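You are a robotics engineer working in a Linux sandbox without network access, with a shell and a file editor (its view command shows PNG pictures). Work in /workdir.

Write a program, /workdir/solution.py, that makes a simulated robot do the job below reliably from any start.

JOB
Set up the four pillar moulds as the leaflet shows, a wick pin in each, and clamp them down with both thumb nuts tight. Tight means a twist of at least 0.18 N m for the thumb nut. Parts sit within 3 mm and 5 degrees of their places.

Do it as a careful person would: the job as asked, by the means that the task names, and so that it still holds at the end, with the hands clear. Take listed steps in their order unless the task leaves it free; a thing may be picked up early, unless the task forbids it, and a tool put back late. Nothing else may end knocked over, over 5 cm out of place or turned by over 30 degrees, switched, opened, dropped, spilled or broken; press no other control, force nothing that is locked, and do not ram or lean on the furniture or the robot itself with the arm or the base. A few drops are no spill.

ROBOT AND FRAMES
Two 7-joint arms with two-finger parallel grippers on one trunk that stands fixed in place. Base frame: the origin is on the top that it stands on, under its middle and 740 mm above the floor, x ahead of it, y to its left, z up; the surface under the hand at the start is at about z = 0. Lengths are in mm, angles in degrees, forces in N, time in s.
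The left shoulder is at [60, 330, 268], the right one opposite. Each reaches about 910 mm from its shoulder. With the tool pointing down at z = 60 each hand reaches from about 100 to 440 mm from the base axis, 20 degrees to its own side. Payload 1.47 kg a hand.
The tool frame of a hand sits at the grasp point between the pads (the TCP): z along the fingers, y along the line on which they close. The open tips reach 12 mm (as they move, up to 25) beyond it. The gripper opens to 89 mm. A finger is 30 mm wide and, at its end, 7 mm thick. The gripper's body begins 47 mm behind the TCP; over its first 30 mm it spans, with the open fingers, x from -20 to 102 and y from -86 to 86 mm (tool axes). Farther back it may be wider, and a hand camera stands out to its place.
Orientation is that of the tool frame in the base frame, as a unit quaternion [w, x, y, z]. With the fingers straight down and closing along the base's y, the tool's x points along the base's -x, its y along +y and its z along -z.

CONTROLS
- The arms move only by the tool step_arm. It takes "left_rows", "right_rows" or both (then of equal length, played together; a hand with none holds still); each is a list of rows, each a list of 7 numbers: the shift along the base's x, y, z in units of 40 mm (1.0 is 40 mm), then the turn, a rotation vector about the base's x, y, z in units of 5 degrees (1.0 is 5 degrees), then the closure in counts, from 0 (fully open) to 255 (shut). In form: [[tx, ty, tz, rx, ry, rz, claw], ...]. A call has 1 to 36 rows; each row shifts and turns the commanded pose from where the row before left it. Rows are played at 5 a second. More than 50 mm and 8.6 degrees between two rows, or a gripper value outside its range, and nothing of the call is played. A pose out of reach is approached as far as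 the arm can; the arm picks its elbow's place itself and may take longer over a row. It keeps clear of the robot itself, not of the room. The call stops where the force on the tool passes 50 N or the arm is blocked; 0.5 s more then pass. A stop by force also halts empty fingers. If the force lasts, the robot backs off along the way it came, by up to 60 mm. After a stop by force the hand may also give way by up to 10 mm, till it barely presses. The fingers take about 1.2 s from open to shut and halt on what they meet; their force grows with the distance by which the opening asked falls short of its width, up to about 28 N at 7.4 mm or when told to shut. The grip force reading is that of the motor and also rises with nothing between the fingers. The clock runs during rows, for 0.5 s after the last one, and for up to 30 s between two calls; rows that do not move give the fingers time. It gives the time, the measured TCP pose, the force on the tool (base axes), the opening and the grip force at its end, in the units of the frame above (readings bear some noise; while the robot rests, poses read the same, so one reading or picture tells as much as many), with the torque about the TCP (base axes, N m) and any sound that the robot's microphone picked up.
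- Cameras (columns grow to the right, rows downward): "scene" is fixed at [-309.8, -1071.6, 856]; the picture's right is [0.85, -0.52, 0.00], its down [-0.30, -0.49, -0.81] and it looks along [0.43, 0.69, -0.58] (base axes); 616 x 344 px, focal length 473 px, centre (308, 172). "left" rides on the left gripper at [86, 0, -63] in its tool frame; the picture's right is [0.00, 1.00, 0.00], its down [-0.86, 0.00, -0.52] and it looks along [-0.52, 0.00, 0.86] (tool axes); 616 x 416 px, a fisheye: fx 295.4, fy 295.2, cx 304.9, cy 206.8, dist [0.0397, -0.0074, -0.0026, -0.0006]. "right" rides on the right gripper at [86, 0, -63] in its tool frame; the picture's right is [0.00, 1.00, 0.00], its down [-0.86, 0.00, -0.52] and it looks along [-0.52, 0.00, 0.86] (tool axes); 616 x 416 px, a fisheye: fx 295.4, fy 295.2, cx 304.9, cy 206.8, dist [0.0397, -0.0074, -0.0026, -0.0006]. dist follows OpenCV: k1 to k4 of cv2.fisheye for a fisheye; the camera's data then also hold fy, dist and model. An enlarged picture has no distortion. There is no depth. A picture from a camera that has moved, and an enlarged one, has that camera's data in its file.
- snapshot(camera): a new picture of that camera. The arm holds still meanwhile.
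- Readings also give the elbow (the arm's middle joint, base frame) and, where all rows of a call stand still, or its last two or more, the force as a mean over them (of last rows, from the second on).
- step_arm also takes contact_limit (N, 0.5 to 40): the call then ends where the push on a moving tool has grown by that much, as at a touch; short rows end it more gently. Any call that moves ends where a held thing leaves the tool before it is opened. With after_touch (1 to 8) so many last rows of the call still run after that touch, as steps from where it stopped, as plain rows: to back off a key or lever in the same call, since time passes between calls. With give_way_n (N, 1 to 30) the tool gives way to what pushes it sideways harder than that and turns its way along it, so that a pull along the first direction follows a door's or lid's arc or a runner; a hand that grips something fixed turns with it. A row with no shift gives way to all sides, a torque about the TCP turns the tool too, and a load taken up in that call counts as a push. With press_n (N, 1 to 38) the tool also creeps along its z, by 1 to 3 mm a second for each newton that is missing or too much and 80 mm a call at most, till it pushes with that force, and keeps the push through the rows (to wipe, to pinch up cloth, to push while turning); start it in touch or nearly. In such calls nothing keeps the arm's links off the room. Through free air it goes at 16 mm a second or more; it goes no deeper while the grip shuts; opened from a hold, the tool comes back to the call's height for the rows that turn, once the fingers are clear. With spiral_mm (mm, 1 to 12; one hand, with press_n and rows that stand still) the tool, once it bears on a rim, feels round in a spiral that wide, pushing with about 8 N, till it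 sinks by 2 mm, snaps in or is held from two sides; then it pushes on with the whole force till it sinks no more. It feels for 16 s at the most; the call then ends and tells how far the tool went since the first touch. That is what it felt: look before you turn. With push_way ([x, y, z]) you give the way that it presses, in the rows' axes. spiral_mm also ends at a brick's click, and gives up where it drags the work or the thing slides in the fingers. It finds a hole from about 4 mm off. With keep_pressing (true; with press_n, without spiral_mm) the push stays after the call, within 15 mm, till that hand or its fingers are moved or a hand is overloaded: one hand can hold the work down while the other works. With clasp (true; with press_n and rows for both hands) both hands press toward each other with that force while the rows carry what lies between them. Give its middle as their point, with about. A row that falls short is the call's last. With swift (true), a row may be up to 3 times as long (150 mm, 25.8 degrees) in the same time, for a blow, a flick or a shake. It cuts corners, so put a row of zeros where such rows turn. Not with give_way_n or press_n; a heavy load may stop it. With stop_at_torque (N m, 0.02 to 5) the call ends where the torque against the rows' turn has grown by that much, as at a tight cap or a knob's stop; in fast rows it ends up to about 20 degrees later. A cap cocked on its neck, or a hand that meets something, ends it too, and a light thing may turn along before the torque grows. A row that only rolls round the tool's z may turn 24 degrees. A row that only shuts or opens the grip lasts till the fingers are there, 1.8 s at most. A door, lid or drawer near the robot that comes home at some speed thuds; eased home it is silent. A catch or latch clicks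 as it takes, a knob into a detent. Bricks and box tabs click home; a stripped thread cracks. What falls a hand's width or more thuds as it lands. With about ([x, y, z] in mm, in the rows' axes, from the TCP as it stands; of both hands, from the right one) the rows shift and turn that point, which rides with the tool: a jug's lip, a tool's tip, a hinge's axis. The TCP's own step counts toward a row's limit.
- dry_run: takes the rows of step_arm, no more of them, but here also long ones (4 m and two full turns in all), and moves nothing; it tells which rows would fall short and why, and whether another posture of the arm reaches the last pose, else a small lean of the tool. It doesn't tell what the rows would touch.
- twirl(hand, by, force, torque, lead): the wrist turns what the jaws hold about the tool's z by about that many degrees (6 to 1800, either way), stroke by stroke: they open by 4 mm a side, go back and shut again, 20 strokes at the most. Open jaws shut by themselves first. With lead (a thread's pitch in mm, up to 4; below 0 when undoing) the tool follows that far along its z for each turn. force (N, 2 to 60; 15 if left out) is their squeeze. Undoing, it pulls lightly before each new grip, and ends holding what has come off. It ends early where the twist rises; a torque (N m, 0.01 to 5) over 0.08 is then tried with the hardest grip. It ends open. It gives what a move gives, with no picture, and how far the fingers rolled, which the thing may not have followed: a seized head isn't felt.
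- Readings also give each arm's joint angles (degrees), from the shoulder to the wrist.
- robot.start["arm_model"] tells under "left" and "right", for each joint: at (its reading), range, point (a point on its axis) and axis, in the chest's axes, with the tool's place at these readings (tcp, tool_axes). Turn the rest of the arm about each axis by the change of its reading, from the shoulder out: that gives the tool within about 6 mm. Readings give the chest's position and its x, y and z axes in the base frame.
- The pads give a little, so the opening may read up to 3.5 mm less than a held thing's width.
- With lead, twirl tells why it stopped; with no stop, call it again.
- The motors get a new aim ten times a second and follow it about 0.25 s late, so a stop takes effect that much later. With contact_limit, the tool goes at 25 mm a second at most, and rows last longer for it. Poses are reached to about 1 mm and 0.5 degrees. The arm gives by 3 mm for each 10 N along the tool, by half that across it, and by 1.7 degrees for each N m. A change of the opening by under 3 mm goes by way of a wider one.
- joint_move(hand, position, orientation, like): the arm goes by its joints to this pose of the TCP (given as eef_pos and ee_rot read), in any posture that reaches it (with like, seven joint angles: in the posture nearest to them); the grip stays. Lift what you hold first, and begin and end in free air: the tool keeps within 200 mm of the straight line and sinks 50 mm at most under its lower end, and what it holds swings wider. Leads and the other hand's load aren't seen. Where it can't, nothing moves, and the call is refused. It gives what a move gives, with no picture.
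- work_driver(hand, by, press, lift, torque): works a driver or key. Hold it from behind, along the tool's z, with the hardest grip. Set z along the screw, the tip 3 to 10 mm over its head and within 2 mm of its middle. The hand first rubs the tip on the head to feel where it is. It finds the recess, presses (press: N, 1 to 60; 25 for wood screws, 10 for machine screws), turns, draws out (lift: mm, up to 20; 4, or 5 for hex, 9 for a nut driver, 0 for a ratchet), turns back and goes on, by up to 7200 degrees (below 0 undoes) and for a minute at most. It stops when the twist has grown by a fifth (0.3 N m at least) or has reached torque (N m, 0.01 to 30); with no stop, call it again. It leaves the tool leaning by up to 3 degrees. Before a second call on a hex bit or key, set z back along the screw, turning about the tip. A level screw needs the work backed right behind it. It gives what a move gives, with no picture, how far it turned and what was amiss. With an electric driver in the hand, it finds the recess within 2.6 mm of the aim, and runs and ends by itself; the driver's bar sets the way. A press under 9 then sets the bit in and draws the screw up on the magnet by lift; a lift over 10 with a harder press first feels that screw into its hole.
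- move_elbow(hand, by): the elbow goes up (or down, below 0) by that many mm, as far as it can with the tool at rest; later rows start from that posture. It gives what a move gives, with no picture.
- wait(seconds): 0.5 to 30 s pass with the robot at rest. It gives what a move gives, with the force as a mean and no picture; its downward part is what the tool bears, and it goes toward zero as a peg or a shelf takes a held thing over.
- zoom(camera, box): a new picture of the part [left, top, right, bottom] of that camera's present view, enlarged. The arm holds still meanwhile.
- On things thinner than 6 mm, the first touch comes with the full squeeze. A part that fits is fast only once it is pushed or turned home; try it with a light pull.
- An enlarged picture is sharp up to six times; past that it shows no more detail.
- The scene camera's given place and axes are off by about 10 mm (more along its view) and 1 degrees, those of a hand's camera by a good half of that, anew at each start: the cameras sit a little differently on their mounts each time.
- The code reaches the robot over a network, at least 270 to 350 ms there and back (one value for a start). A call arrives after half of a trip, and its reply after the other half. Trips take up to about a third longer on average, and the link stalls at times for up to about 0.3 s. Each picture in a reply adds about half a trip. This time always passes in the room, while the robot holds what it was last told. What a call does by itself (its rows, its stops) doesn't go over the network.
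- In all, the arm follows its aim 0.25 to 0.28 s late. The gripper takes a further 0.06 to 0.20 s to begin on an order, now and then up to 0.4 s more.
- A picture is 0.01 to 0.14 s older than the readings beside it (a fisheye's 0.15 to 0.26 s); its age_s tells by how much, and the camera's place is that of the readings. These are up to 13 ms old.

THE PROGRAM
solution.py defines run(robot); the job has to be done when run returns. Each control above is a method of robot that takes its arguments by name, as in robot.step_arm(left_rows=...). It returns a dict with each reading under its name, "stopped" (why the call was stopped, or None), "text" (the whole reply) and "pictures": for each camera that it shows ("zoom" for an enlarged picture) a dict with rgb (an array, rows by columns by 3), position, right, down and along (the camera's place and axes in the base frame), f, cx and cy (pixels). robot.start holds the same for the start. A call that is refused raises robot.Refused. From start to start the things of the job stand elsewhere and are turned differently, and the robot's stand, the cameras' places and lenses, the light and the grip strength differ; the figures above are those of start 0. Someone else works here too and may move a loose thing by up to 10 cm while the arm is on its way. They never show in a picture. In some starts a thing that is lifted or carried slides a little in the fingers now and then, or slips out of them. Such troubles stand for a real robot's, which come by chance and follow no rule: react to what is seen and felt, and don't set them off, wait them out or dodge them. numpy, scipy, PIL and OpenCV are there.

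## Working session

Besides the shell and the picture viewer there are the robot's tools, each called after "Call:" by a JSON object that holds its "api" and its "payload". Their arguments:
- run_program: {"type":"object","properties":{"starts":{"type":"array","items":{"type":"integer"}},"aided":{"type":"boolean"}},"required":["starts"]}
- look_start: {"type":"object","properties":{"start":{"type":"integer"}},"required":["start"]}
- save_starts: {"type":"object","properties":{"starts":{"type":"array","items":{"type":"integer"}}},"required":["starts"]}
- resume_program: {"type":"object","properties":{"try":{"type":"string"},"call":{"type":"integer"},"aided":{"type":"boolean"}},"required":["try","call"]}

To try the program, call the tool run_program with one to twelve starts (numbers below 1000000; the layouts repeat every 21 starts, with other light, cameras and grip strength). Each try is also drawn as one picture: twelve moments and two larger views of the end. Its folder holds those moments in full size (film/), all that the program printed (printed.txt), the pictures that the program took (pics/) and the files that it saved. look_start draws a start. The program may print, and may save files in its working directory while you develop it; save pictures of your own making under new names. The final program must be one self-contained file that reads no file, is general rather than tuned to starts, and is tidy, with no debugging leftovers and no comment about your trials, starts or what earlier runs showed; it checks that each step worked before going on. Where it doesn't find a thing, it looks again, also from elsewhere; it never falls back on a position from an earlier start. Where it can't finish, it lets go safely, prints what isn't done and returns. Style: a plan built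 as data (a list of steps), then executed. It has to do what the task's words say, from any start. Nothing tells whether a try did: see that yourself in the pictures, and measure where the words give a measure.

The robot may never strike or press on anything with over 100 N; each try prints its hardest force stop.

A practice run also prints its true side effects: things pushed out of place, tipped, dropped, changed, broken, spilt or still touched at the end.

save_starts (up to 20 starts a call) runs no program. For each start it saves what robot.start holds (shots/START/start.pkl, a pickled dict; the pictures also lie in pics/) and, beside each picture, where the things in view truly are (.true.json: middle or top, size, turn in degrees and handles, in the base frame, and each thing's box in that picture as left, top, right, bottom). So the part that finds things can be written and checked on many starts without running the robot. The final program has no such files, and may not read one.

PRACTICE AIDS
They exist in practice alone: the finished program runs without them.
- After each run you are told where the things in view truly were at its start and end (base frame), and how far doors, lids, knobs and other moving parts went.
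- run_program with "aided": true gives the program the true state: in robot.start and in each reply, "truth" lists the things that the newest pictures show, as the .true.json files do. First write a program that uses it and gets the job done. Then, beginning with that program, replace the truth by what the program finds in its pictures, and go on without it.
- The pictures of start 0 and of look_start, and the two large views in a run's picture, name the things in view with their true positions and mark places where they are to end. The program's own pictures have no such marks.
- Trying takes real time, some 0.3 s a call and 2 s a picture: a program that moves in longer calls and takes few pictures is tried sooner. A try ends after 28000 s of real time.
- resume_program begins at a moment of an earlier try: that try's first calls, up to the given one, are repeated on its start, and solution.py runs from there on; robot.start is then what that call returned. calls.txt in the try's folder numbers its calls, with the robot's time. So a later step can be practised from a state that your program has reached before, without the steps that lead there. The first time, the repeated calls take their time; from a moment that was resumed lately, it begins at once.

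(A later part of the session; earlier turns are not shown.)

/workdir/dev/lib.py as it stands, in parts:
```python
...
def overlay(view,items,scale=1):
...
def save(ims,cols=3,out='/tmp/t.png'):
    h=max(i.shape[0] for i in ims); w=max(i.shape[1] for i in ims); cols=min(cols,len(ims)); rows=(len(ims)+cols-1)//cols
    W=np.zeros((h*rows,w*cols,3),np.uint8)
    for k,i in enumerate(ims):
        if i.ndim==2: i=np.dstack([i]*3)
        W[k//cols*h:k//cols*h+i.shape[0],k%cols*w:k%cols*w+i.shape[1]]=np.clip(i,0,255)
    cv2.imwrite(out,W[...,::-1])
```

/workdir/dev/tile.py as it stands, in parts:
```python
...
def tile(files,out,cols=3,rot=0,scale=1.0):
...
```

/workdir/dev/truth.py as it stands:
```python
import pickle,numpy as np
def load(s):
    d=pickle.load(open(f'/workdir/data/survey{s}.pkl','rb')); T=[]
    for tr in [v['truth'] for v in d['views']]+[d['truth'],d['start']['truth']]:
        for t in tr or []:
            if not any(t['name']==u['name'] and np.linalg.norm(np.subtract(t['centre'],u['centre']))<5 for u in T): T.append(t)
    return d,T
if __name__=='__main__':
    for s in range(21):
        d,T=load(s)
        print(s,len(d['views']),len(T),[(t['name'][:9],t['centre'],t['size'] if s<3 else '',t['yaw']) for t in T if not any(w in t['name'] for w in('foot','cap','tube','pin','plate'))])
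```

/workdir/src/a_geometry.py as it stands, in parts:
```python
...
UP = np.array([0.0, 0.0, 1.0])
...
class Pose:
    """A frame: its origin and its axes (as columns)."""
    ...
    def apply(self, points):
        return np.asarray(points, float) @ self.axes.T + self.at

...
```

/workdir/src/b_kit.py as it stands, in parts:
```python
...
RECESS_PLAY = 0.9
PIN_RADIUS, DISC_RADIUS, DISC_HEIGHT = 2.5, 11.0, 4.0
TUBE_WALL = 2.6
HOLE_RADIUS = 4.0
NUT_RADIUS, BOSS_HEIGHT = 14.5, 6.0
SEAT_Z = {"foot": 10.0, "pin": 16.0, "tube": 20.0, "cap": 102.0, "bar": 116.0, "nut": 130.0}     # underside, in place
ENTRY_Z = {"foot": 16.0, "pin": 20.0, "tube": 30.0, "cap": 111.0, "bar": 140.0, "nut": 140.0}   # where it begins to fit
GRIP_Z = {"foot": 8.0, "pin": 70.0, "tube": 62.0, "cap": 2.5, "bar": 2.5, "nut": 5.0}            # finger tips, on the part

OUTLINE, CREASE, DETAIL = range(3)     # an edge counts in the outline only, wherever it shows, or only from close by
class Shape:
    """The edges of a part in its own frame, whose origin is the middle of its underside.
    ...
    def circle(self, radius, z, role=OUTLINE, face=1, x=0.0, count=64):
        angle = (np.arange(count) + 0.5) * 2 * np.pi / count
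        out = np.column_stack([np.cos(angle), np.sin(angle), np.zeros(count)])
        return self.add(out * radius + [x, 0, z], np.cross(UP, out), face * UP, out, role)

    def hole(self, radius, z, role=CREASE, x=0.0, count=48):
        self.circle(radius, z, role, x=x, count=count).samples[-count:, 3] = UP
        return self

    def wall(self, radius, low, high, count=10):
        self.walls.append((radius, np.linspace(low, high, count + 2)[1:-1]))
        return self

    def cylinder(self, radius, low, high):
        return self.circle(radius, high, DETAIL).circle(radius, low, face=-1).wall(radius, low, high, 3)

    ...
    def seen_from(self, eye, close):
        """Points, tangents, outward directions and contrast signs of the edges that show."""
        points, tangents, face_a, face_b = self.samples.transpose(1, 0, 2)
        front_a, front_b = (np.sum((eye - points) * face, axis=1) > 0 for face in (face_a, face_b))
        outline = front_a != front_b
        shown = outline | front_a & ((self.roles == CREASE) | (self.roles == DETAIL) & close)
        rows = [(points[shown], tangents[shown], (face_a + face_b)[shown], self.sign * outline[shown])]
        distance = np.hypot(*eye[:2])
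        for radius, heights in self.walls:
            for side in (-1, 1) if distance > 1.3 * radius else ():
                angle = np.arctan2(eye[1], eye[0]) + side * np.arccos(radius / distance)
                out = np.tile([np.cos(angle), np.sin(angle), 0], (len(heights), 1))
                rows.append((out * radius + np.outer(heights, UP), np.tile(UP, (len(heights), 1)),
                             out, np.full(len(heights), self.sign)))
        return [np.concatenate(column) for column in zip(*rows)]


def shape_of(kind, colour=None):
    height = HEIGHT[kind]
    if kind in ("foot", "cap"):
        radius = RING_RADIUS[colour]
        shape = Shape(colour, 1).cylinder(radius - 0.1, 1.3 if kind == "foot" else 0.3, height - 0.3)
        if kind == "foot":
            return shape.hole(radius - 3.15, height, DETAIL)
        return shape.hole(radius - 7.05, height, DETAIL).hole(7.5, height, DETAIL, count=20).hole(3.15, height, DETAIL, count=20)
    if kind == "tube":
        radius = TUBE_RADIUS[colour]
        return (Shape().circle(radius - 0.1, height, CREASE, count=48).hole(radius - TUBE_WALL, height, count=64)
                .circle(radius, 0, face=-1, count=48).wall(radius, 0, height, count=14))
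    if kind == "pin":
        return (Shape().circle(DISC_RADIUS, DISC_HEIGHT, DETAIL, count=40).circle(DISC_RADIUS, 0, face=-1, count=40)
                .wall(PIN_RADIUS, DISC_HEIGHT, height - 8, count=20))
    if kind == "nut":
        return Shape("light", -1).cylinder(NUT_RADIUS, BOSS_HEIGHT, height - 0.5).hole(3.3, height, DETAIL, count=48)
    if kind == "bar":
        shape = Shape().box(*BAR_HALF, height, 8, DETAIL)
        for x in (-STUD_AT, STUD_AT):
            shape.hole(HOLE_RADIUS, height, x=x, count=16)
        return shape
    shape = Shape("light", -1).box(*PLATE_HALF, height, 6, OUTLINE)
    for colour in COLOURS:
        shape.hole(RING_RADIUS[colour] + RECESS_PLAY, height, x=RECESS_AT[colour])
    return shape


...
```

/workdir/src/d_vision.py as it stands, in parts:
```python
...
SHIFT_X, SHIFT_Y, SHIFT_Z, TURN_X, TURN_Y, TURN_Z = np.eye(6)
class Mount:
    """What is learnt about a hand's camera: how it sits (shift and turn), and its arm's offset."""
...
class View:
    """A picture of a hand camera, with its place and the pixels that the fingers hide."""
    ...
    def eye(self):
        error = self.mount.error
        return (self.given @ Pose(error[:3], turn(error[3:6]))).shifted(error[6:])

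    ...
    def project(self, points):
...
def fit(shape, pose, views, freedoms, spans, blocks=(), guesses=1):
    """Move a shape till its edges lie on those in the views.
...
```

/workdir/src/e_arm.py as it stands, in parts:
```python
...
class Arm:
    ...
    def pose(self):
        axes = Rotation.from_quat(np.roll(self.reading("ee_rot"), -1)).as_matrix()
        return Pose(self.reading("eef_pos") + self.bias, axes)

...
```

View /tmp/t.png

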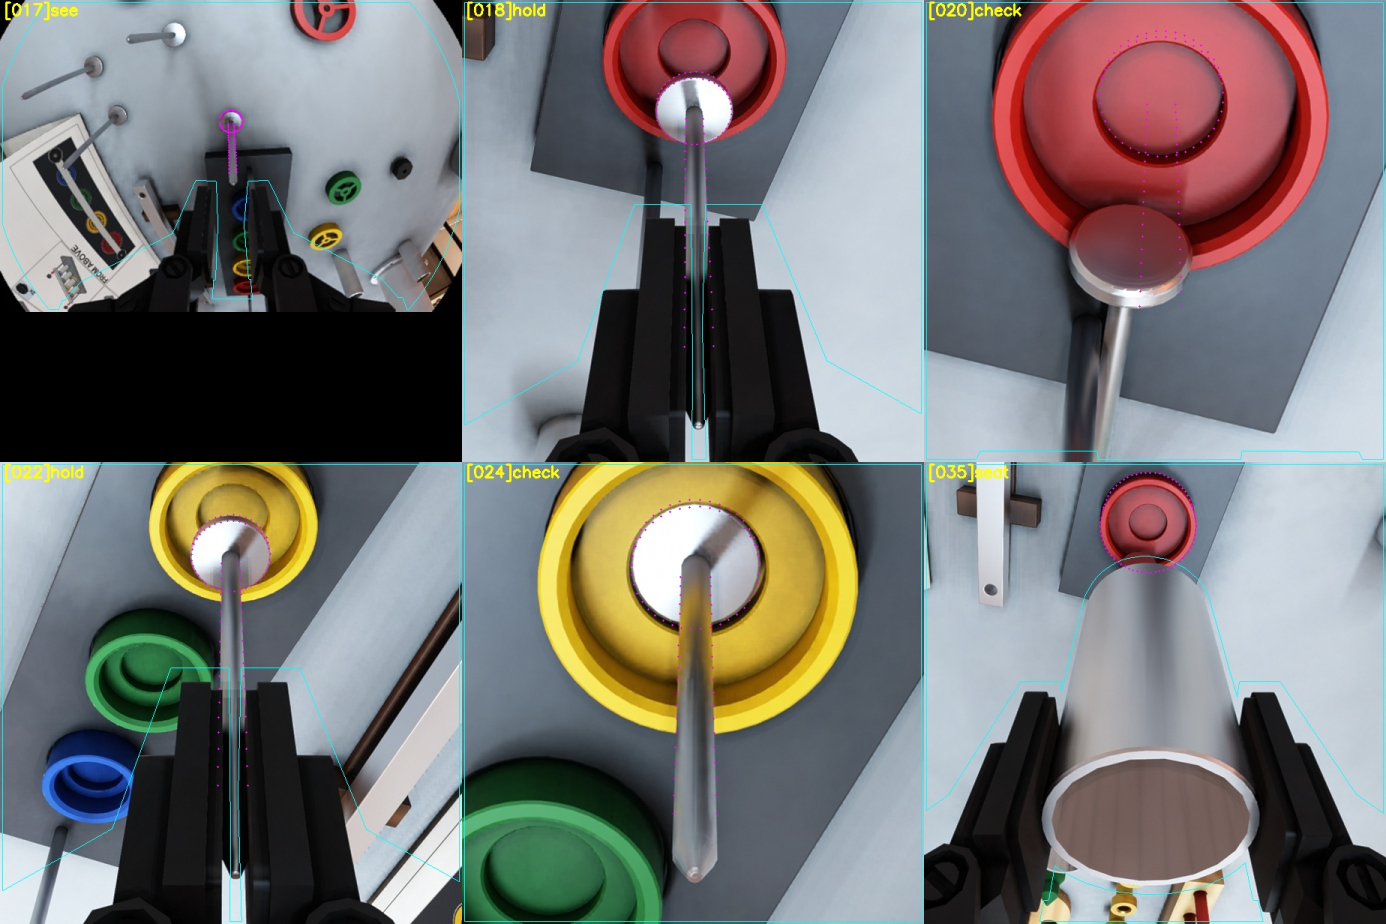

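```bash
cd /workdir; python3 - <<'E'
s=open('/workdir/src/b_kit.py').read()
s=s.replace('''    def wall(self, radius, low, high, count=10):
        self.walls.append((radius, np.linspace(low, high, count + 2)[1:-1]))
''','''    def wall(self, radius, low, high, count=10, taper=0.0):
        heights = np.linspace(low, high, count + 2)[1:-1]
        self.walls.append((radius - taper * (heights - low), heights, taper))
''')
a=s.index("        for radius, heights in self.walls:"); b=s.index("        return [np.concatenate(column)")
s=s[:a]+'''        for radii, heights, taper in self.walls:
            cosine = (radii[0] - taper * (eye[2] - heights[0])) / max(distance, 1e-6)
            for side in (-1, 1) if abs(cosine) < 0.77 else ():
                angle = np.arctan2(eye[1], eye[0]) + side * np.arccos(cosine)
                out = np.tile([np.cos(angle), np.sin(angle), 0], (len(heights), 1))
                rows.append((out * radii[:, None] + np.outer(heights, UP), UP - taper * out,
                             out, np.full(len(heights), self.sign)))
'''+s[b:]
s=s.replace('''        return (Shape().circle(DISC_RADIUS, DISC_HEIGHT, DETAIL, count=40).circle(DISC_RADIUS, 0, face=-1, count=40)
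                .wall(PIN_RADIUS, DISC_HEIGHT, height - 8, count=20))''','''        return (Shape().circle(DISC_RADIUS - 0.3, DISC_HEIGHT - 0.2, DETAIL, count=40)
                .circle(DISC_RADIUS - 0.1, 0.5, face=-1, count=40).wall(PIN_RADIUS, DISC_HEIGHT, height - 6, count=18)
                .wall(PIN_RADIUS, height - 5, height, count=10, taper=0.36).circle(0.7, height, count=24))''')
s=s.replace("Shape().circle(radius - 0.1, height, CREASE, count=48).hole(radius - TUBE_WALL, height, count=64)","Shape().circle(radius - 0.3, height, CREASE, count=48).hole(radius - TUBE_WALL, height, count=64)").replace("TUBE_WALL = 2.6","TUBE_WALL = 2.7")
s=s.replace("cylinder(radius - 0.1, 1.3","cylinder(radius - 0.15, 1.3").replace('"pin": 16.0, "tube": 20.0','"pin": 15.0, "tube": 20.0').replace('"pin": 70.0','"pin": 55.0').replace("PIN_RADIUS, DISC_RADIUS, DISC_HEIGHT = 2.5,","PIN_RADIUS, DISC_RADIUS, DISC_HEIGHT = 2.45,")
open('/workdir/src/b_kit.py','w').write(s)
s=open('/workdir/dev/lib.py').read()
s+='''
def getv(run,n):
    d=pickle.load(open(f'/workdir/runs/{run}/v{n:03d}.pkl','rb')); m=Mount(); m.error=d['error']; return View(d,m,d['opening']),[Pose(*p) for p in d['poses']]
def crop(v,items,c,half,scale):
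    im=overlay(v,items,scale); u=(v.project(np.array(c,float))*scale).astype(int); h=half*scale
    im=cv2.copyMakeBorder(im,h,h,h,h,0); return im[max(u[1],0):u[1]+2*h,max(u[0],0):u[0]+2*h]
'''
open('/workdir/dev/lib.py','w').write(s)
E
cat > /tmp/a.py <<'E'
import sys; sys.path.insert(0,'/workdir/dev')
from lib import *
sh=shape_of('pin'); ims=[]
for n in (24,28,32):
    v,(p,)=getv('016_start1',n); p=Pose([*p.at[:2],15]); f=fit(sh,p,[v],[SHIFT_X,SHIFT_Y],[3,3],guesses=3); print(f.quality)
    ims.append(crop(v,[(sh,f.pose)],f.pose.apply([0,0,97]),60,4))
    if n==24: ims.append(crop(v,[(sh,f.pose)],f.pose.apply([0,0,3]),120,2))
L=pickle.load(open('runs/006_start1/looks.pkl','rb'))
m=Mount(); m.error=np.array([-2.2,0.12,3.51,-0.2,0.25,-0.16,0.14,0.26,-0.27])
v=View(L[10][1],m); f=fit(sh,Pose([389,-93,0]),[v],[SHIFT_X,SHIFT_Y],[3,3]); ims.append(crop(v,[(sh,f.pose)],f.pose.apply([0,0,97]),40,6))
v,(p,)=getv('016_start1',22); ims.append(crop(v,[(sh,p)],p.apply([0,0,97]),60,4))
save(ims,3)
E
python3 /tmp/a.py
```

```text
0.9198510101253933
0.9536295113023293
0.9300922981135273
```

View /tmp/t.png

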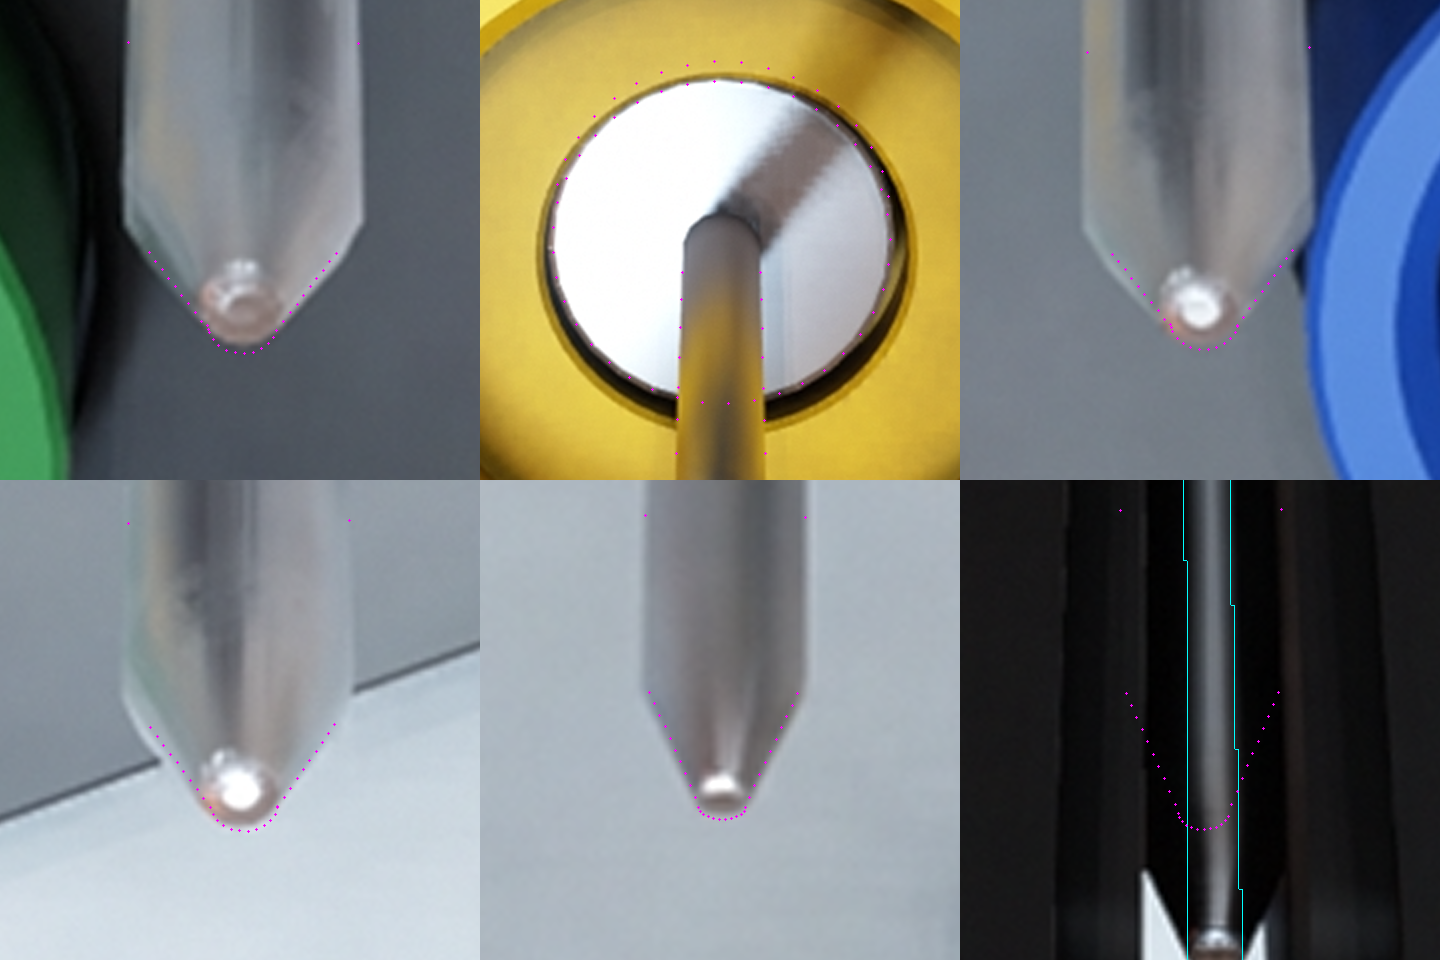

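```bash
cd /workdir; ls -la . src dev; wc -l src/*.py dev/*.py
```

```text
.:
total 96
drwxr-xr-x 10 agent agent  4096 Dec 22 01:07 .
drwxr-xr-x 22 root  root   4096 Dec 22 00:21 ..
drwxr-xr-x  2 agent agent  4096 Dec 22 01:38 __pycache__
drwxr-xr-x  2 agent agent  4096 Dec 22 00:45 data
drwxr-xr-x  2 agent agent  4096 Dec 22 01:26 dev
drwxr-xr-x  2 agent agent  4096 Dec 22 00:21 pics
drwxr-xr-x 40 agent agent  4096 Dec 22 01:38 runs
drwxr-xr-x 25 agent agent  4096 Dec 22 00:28 shots
-rw-r--r--  1 agent agent 52048 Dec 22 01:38 solution.py
drwxr-xr-x  2 agent agent  4096 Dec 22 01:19 src
drwxr-xr-x  3 agent agent  4096 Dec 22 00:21 start0

dev:
total 64
drwxr-xr-x  2 agent agent 4096 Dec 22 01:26 .
drwxr-xr-x 10 agent agent 4096 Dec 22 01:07 ..
-rwxr-xr-x  1 agent agent  177 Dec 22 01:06 build.sh
-rw-r--r--  1 agent agent  995 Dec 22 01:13 cal.py
-rw-r--r--  1 agent agent 1319 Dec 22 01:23 dbg.py
-rw-r--r--  1 agent agent 1153 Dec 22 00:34 kin0.py
-rw-r--r--  1 agent agent 2281 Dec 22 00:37 kin1.py
-rw-r--r--  1 agent agent 1729 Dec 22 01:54 lib.py
-rw-r--r--  1 agent agent 1929 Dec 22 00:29 mini.py
-rw-r--r--  1 agent agent  548 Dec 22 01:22 ov.py
-rw-r--r--  1 agent agent  688 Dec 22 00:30 tile.py
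-rw-r--r--  1 agent agent  612 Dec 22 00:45 truth.py
-rw-r--r--  1 agent agent 1267 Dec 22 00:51 v0.py
-rw-r--r--  1 agent agent 2865 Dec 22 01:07 x1.py
-rw-r--r--  1 agent agent 2056 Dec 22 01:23 x2.py
-rw-r--r--  1 agent agent 1448 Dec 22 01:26 x3.py

src:
total 68
drwxr-xr-x  2 agent agent  4096 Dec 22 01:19 .
drwxr-xr-x 10 agent agent  4096 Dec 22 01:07 ..
-rw-r--r--  1 agent agent  4141 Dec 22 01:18 a_geometry.py
-rw-r--r--  1 agent agent  8063 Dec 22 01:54 b_kit.py
-rw-r--r--  1 agent agent  1960 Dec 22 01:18 c_hand.py
-rw-r--r--  1 agent agent 11840 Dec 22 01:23 d_vision.py
-rw-r--r--  1 agent agent  8937 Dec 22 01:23 e_arm.py
-rw-r--r--  1 agent agent  6797 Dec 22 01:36 g_scene.py
-rw-r--r--  1 agent agent  7203 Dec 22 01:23 h_job.py
  130 src/a_geometry.py
  167 src/b_kit.py
   41 src/c_hand.py
  233 src/d_vision.py
  192 src/e_arm.py
  136 src/g_scene.py
  143 src/h_job.py
   17 dev/cal.py
   18 dev/dbg.py
   23 dev/kin0.py
   43 dev/kin1.py
   28 dev/lib.py
   34 dev/mini.py
    9 dev/ov.py
   14 dev/tile.py
   11 dev/truth.py
   22 dev/v0.py
   41 dev/x1.py
   26 dev/x2.py
   20 dev/x3.py
 1348 total
```

```bash
cd /workdir; cat src/a_geometry.py src/b_kit.py src/c_hand.py
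```

```text
"""Set up the pillar mould kit: feet, wick pins, tubes, caps, clamp bar and thumb nuts.

The hand cameras survey the table and calibrate themselves on the coloured parts.
The leaflet's steps are then laid out as a plan and carried out one by one; each
part is found again just before it is gripped, measured in the hand, set in by
touch and checked in a picture.  Lengths are in mm and angles in degrees.
"""
from dataclasses import dataclass, field
from functools import lru_cache

import cv2
import numpy as np
from scipy import ndimage
from scipy.optimize import least_squares
from scipy.spatial import ConvexHull
from scipy.spatial.transform import Rotation

# ------------------------------------------------------------------ geometry

UP = np.array([0.0, 0.0, 1.0])
POINTING_DOWN = np.diag([-1.0, 1.0, -1.0])


def turn(vector):
    """Rotation matrix of a rotation vector in degrees."""
    return cv2.Rodrigues(np.radians(np.asarray(vector, float)))[0]


def turn_y(angle):
    c, s = np.cos(np.radians(angle)), np.sin(np.radians(angle))
    return np.array([[c, 0, s], [0, 1, 0], [-s, 0, c]])


def turn_z(angle):
    c, s = np.cos(np.radians(angle)), np.sin(np.radians(angle))
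    return np.array([[c, -s, 0], [s, c, 0], [0, 0, 1]])


def turn_between(start, end):
    """Rotation vector (degrees, base axes) that takes one orientation to another."""
    return Rotation.from_matrix(end @ start.T).as_rotvec(degrees=True)


def heading(vector):
    return float(np.degrees(np.arctan2(vector[1], vector[0])))


def wrap(angle):
    return (angle + 180) % 360 - 180


def unit(vector):
    return vector / np.maximum(np.linalg.norm(vector, axis=-1, keepdims=True), 1e-9)


def apart(a, b):
    """Distance between two points as seen from above."""
    return float(np.hypot(a[0] - b[0], a[1] - b[1]))


@dataclass
class Pose:
    """A frame: its origin and its axes (as columns)."""
    at: np.ndarray
    axes: np.ndarray = field(default_factory=lambda: np.eye(3))

    def __post_init__(self):
        self.at = np.array(self.at, float)

    def __matmul__(self, other):
        return Pose(self.apply(other.at), self.axes @ other.axes)

    def apply(self, points):
        return np.asarray(points, float) @ self.axes.T + self.at

    def inverse(self):
        return Pose(-self.at @ self.axes, self.axes.T)

    def shifted(self, by):
        return Pose(self.at + by, self.axes)

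    def nudged(self, change):
        """Shifted by change[:3] and turned about its origin by change[3:]."""
        return Pose(self.at + change[:3], turn(change[3:]) @ self.axes)

    @property
    def yaw(self):
        return heading(self.axes[:, 0])

    @property
    def lean(self):
        """Angle of its z from the vertical."""
        return float(np.degrees(np.arccos(np.clip(self.axes[2, 2], -1, 1))))


def outside(*gaps):
    """Distance from a box, given the signed distances from its faces; below zero inside."""
    gaps = np.stack(np.broadcast_arrays(*gaps))
    return np.linalg.norm(np.maximum(gaps, 0), axis=0) + np.minimum(gaps.max(axis=0), 0)


@dataclass
class Block:
    """A solid from the table up to `top`, on a rectangle that is rounded out by `radius`."""
    at: np.ndarray
    radius: float
    top: float
    half: tuple = (0, 0)
    yaw: float = 0.0

    def beside(self, points):
        local = np.abs((points[..., :2] - self.at[:2]) @ turn_z(self.yaw)[:2, :2]) - self.half
        return outside(local[..., 0], local[..., 1]) - self.radius

    def distance(self, points):
        return outside(self.beside(points), points[..., 2] - self.top)


def surface(hulls, spacing):
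    """Points all over the convex hulls of these sets of corners."""
    points = []
    for corners in hulls:
        for a, b, c in corners[ConvexHull(corners).simplices]:
            count = int(np.linalg.norm([a - b, b - c, c - a], axis=1).max() / spacing * 1.5) + 1
            u, v = np.triu_indices(count + 1)
            points.append(a + np.outer(u / count, b - a) + np.outer(1 - v / count, c - a))
    points = np.concatenate(points)
    return points[np.unique(np.rint(points / spacing), axis=0, return_index=True)[1]]


# ------------------------------------------------------------------- the kit

COLOURS = ("red", "yellow", "green", "blue")
RING_RADIUS = dict(zip(COLOURS, (29.0, 26.0, 23.0, 20.0)))     # feet and caps
TUBE_RADIUS = dict(zip(COLOURS, (24.0, 21.0, 18.0, 15.0)))
RECESS_AT = dict(zip(COLOURS, (-100.0, -26.0, 42.0, 104.0)))   # along the plate
HEIGHT = {"foot": 20.0, "pin": 100.0, "tube": 90.0, "cap": 14.0, "bar": 14.0, "nut": 18.0, "plate": 16.0}
PLATE_HALF = (165.0, 45.0)
BAR_HALF = (162.0, 8.0)
STUD_AT, STUD_RADIUS, STUD_TOP = 150.0, 3.0, 140.0
RECESS_PLAY = 0.9
PIN_RADIUS, DISC_RADIUS, DISC_HEIGHT = 2.45, 11.0, 4.0
TUBE_WALL = 2.7
HOLE_RADIUS = 4.0
NUT_RADIUS, BOSS_HEIGHT = 14.5, 6.0
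SEAT_Z = {"foot": 10.0, "pin": 15.0, "tube": 20.0, "cap": 102.0, "bar": 116.0, "nut": 130.0}     # underside, in place
ENTRY_Z = {"foot": 16.0, "pin": 20.0, "tube": 30.0, "cap": 111.0, "bar": 140.0, "nut": 140.0}   # where it begins to fit
GRIP_Z = {"foot": 8.0, "pin": 55.0, "tube": 62.0, "cap": 2.5, "bar": 2.5, "nut": 5.0}            # finger tips, on the part


OUTLINE, CREASE, DETAIL = range(3)     # an edge counts in the outline only, wherever it shows, or only from close by


class Shape:
    """The edges of a part in its own frame, whose origin is the middle of its underside.

    An edge is a row of points, each with its tangent and the normals of the two
    faces that meet there.  `channel` and `sign` tell how the outline stands out.
    """

    def __init__(self, channel="grey", sign=0):
        self.channel, self.sign = channel, sign
        self.samples = np.zeros((0, 4, 3))
        self.roles = np.zeros(0, int)
        self.walls = []

    def add(self, points, tangents, face_a, face_b, role):
        rows = np.stack(np.broadcast_arrays(points, tangents, face_a, face_b), axis=1)
        self.samples = np.concatenate([self.samples, rows])
        self.roles = np.concatenate([self.roles, np.full(len(rows), role)])
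        return self

    def circle(self, radius, z, role=OUTLINE, face=1, x=0.0, count=64):
        angle = (np.arange(count) + 0.5) * 2 * np.pi / count
        out = np.column_stack([np.cos(angle), np.sin(angle), np.zeros(count)])
        return self.add(out * radius + [x, 0, z], np.cross(UP, out), face * UP, out, role)

    def hole(self, radius, z, role=CREASE, x=0.0, count=48):
        self.circle(radius, z, role, x=x, count=count).samples[-count:, 3] = UP
        return self

    def wall(self, radius, low, high, count=10, taper=0.0):
        heights = np.linspace(low, high, count + 2)[1:-1]
        self.walls.append((radius - taper * (heights - low), heights, taper))
        return self

    def cylinder(self, radius, low, high):
        return self.circle(radius, high, DETAIL).circle(radius, low, face=-1).wall(radius, low, high, 3)

    def box(self, half_x, half_y, height, spacing, role):
        half, eye = np.array([half_x, half_y, height / 2]), np.eye(3)
        for along in range(3):
            a, b = (along + 1) % 3, (along + 2) % 3
            count = max(4, int(2 * half[along] / spacing))
            row = np.outer(np.linspace(-1, 1, count + 2)[1:-1] * half[along], eye[along]) + UP * height / 2
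            for face_a in (eye[a], -eye[a]):
                for face_b in (eye[b], -eye[b]):
                    self.add(row + (face_a + face_b) * half, eye[along], face_a, face_b, role)
        return self

    def seen_from(self, eye, close):
        """Points, tangents, outward directions and contrast signs of the edges that show."""
        points, tangents, face_a, face_b = self.samples.transpose(1, 0, 2)
        front_a, front_b = (np.sum((eye - points) * face, axis=1) > 0 for face in (face_a, face_b))
        outline = front_a != front_b
        shown = outline | front_a & ((self.roles == CREASE) | (self.roles == DETAIL) & close)
        rows = [(points[shown], tangents[shown], (face_a + face_b)[shown], self.sign * outline[shown])]
        distance = np.hypot(*eye[:2])
        for radii, heights, taper in self.walls:
            cosine = (radii[0] - taper * (eye[2] - heights[0])) / max(distance, 1e-6)
            for side in (-1, 1) if abs(cosine) < 0.77 else ():
                angle = np.arctan2(eye[1], eye[0]) + side * np.arccos(cosine)
                out = np.tile([np.cos(angle), np.sin(angle), 0], (len(heights), 1))
                rows.append((out * radii[:, None] + np.outer(heights, UP), UP - taper * out,
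                             out, np.full(len(heights), self.sign)))
        return [np.concatenate(column) for column in zip(*rows)]


def shape_of(kind, colour=None):
    height = HEIGHT[kind]
    if kind in ("foot", "cap"):
        radius = RING_RADIUS[colour]
        shape = Shape(colour, 1).cylinder(radius - 0.15, 1.3 if kind == "foot" else 0.3, height - 0.3)
        if kind == "foot":
            return shape.hole(radius - 3.15, height, DETAIL)
        return shape.hole(radius - 7.05, height, DETAIL).hole(7.5, height, DETAIL, count=20).hole(3.15, height, DETAIL, count=20)
    if kind == "tube":
        radius = TUBE_RADIUS[colour]
        return (Shape().circle(radius - 0.3, height, CREASE, count=48).hole(radius - TUBE_WALL, height, count=64)
                .circle(radius, 0, face=-1, count=48).wall(radius, 0, height, count=14))
    if kind == "pin":
        return (Shape().circle(DISC_RADIUS - 0.3, DISC_HEIGHT - 0.2, DETAIL, count=40)
                .circle(DISC_RADIUS - 0.1, 0.5, face=-1, count=40).wall(PIN_RADIUS, DISC_HEIGHT, height - 6, count=18)
                .wall(PIN_RADIUS, height - 5, height, count=10, taper=0.36).circle(0.7, height, count=24))
    if kind == "nut":
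        return Shape("light", -1).cylinder(NUT_RADIUS, BOSS_HEIGHT, height - 0.5).hole(3.3, height, DETAIL, count=48)
    if kind == "bar":
        shape = Shape().box(*BAR_HALF, height, 8, DETAIL)
        for x in (-STUD_AT, STUD_AT):
            shape.hole(HOLE_RADIUS, height, x=x, count=16)
        return shape
    shape = Shape("light", -1).box(*PLATE_HALF, height, 6, OUTLINE)
    for colour in COLOURS:
        shape.hole(RING_RADIUS[colour] + RECESS_PLAY, height, x=RECESS_AT[colour])
    return shape


STUD_SHAPE = Shape().hole(2.0, 0, count=24).circle(STUD_RADIUS, -1.5, count=24).wall(STUD_RADIUS, -24, -2)


@dataclass(eq=False)
class Part:
    kind: str
    colour: str = None       # for a tube: the colour of the foot that it fits
    pose: Pose = None
    placed: bool = False

    def __post_init__(self):
        self.shape = shape_of(self.kind, self.colour)

    def __str__(self):
        return f"{self.colour} {self.kind}" if self.colour else self.kind

    @property
    def height(self):
        return HEIGHT[self.kind]

    @property
    def radius(self):
        """Half the width at which the fingers hold it."""
        if self.kind in ("foot", "cap"):
            return RING_RADIUS[self.colour]
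        if self.kind == "tube":
            return TUBE_RADIUS[self.colour]
        return {"pin": PIN_RADIUS, "nut": NUT_RADIUS, "bar": BAR_HALF[1], "plate": PLATE_HALF[1]}[self.kind]

    def blocks(self):
        """The room that it takes up."""
        at, yaw = self.pose.at, self.pose.yaw
        if self.kind == "plate":
            return [Block(at, 0, self.height, PLATE_HALF, yaw)] \
                + [Block(self.pose.apply([x, 0, 0]), STUD_RADIUS, STUD_TOP) for x in (-STUD_AT, STUD_AT)]
        top = self.pose.apply(self.shape.samples[:, 0])[:, 2].max()
        if self.kind == "bar":
            return [Block(self.pose.apply(UP * self.height / 2), 0, top, BAR_HALF, yaw)]
        tip = self.pose.apply(UP * self.height)
        body = Block((at + tip) / 2, self.radius, max(top, tip[2]), (apart(at, tip) / 2, 0), heading(tip - at))
        return [body, Block(at, DISC_RADIUS, top)] if self.kind == "pin" else [body]

    def hulls(self):
        """Corner points of its convex pieces, in its own frame."""
        rim = self.shape.samples[:, 0]
        if self.kind == "pin":
            return [rim, np.concatenate([rim * [0.25, 0.25, 0] + UP * z for z in (0, self.height)])]
        return [rim]


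# ---------------------------------------------------------- the hand's shape

CAMERA_ON_TOOL = Pose([86, 0, -63], np.array([[0, -0.8561, -0.5168], [1, 0, 0], [0, -0.5168, 0.8561]]))
FULL_OPENING = 89.0


def tip_reach(opening):
    """How far the finger tips stand beyond the TCP."""
    return float(np.sqrt(55.0 ** 2 - (opening / 2 - 9.7) ** 2) - 29.9)


def finger_hulls(opening):
    """Corner points of the convex pieces of both fingers, in the tool frame."""
    gap, tip = opening / 2, tip_reach(opening)
    knuckle = (np.interp(opening, [0, 47, 89], [52, 72, 86]), np.interp(opening, [0, 47, 89], [-36, -46, -63]))
    pad = [(15, gap, tip), (15, gap + 7.5, tip), (15, gap, tip - 33), (15, gap + 13, tip - 33)]
    links = [(15, gap + 1, tip - 33), (15, gap + 15, tip - 33), (15, min(gap + 2, 30), -46), (9, *knuckle),
             (9, knuckle[0] - 4, knuckle[1] + 8), (9, 50, knuckle[1] - 22)]
    return [np.array([(sx * x, sy * y, z) for x, y, z in piece for sx in (-1, 1)])
            for piece in (pad, links) for sy in (-1, 1)]


def slab(*levels):
    """Corner points of a convex piece, given as (z, x from, x to, half width in y) at some levels."""
    return np.array([(x, sy * y, z) for z, x0, x1, y in levels for x in (x0, x1) for sy in (-1, 1)], float)


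PALM_HULL = slab((-45, -21, 21, 51), (-100, -24, 24, 51), (-145, -24, 24, 43))
BODY_HULLS = [PALM_HULL,
              slab((-45, -22, 22, 25), (-100, -32, 32, 20), (-145, -37, 37, 18)),
              slab((-76, -57, -30, 15), (-113, -57, -30, 15)),                      # connector box
              slab((-59, 88, 94, 15), (-72, 70, 103, 15), (-93, 80, 100, 15)),      # camera
              slab((-80, 74, 80, 6), (-108, 30, 50, 6), (-120, 30, 34, 6)),         # its stalk
              slab((-145, -38, 38, 50), (-270, -45, 45, 50))]                       # wrist


@lru_cache
def hand_points(opening, spacing):
    return surface(finger_hulls(opening) + BODY_HULLS, spacing)
```

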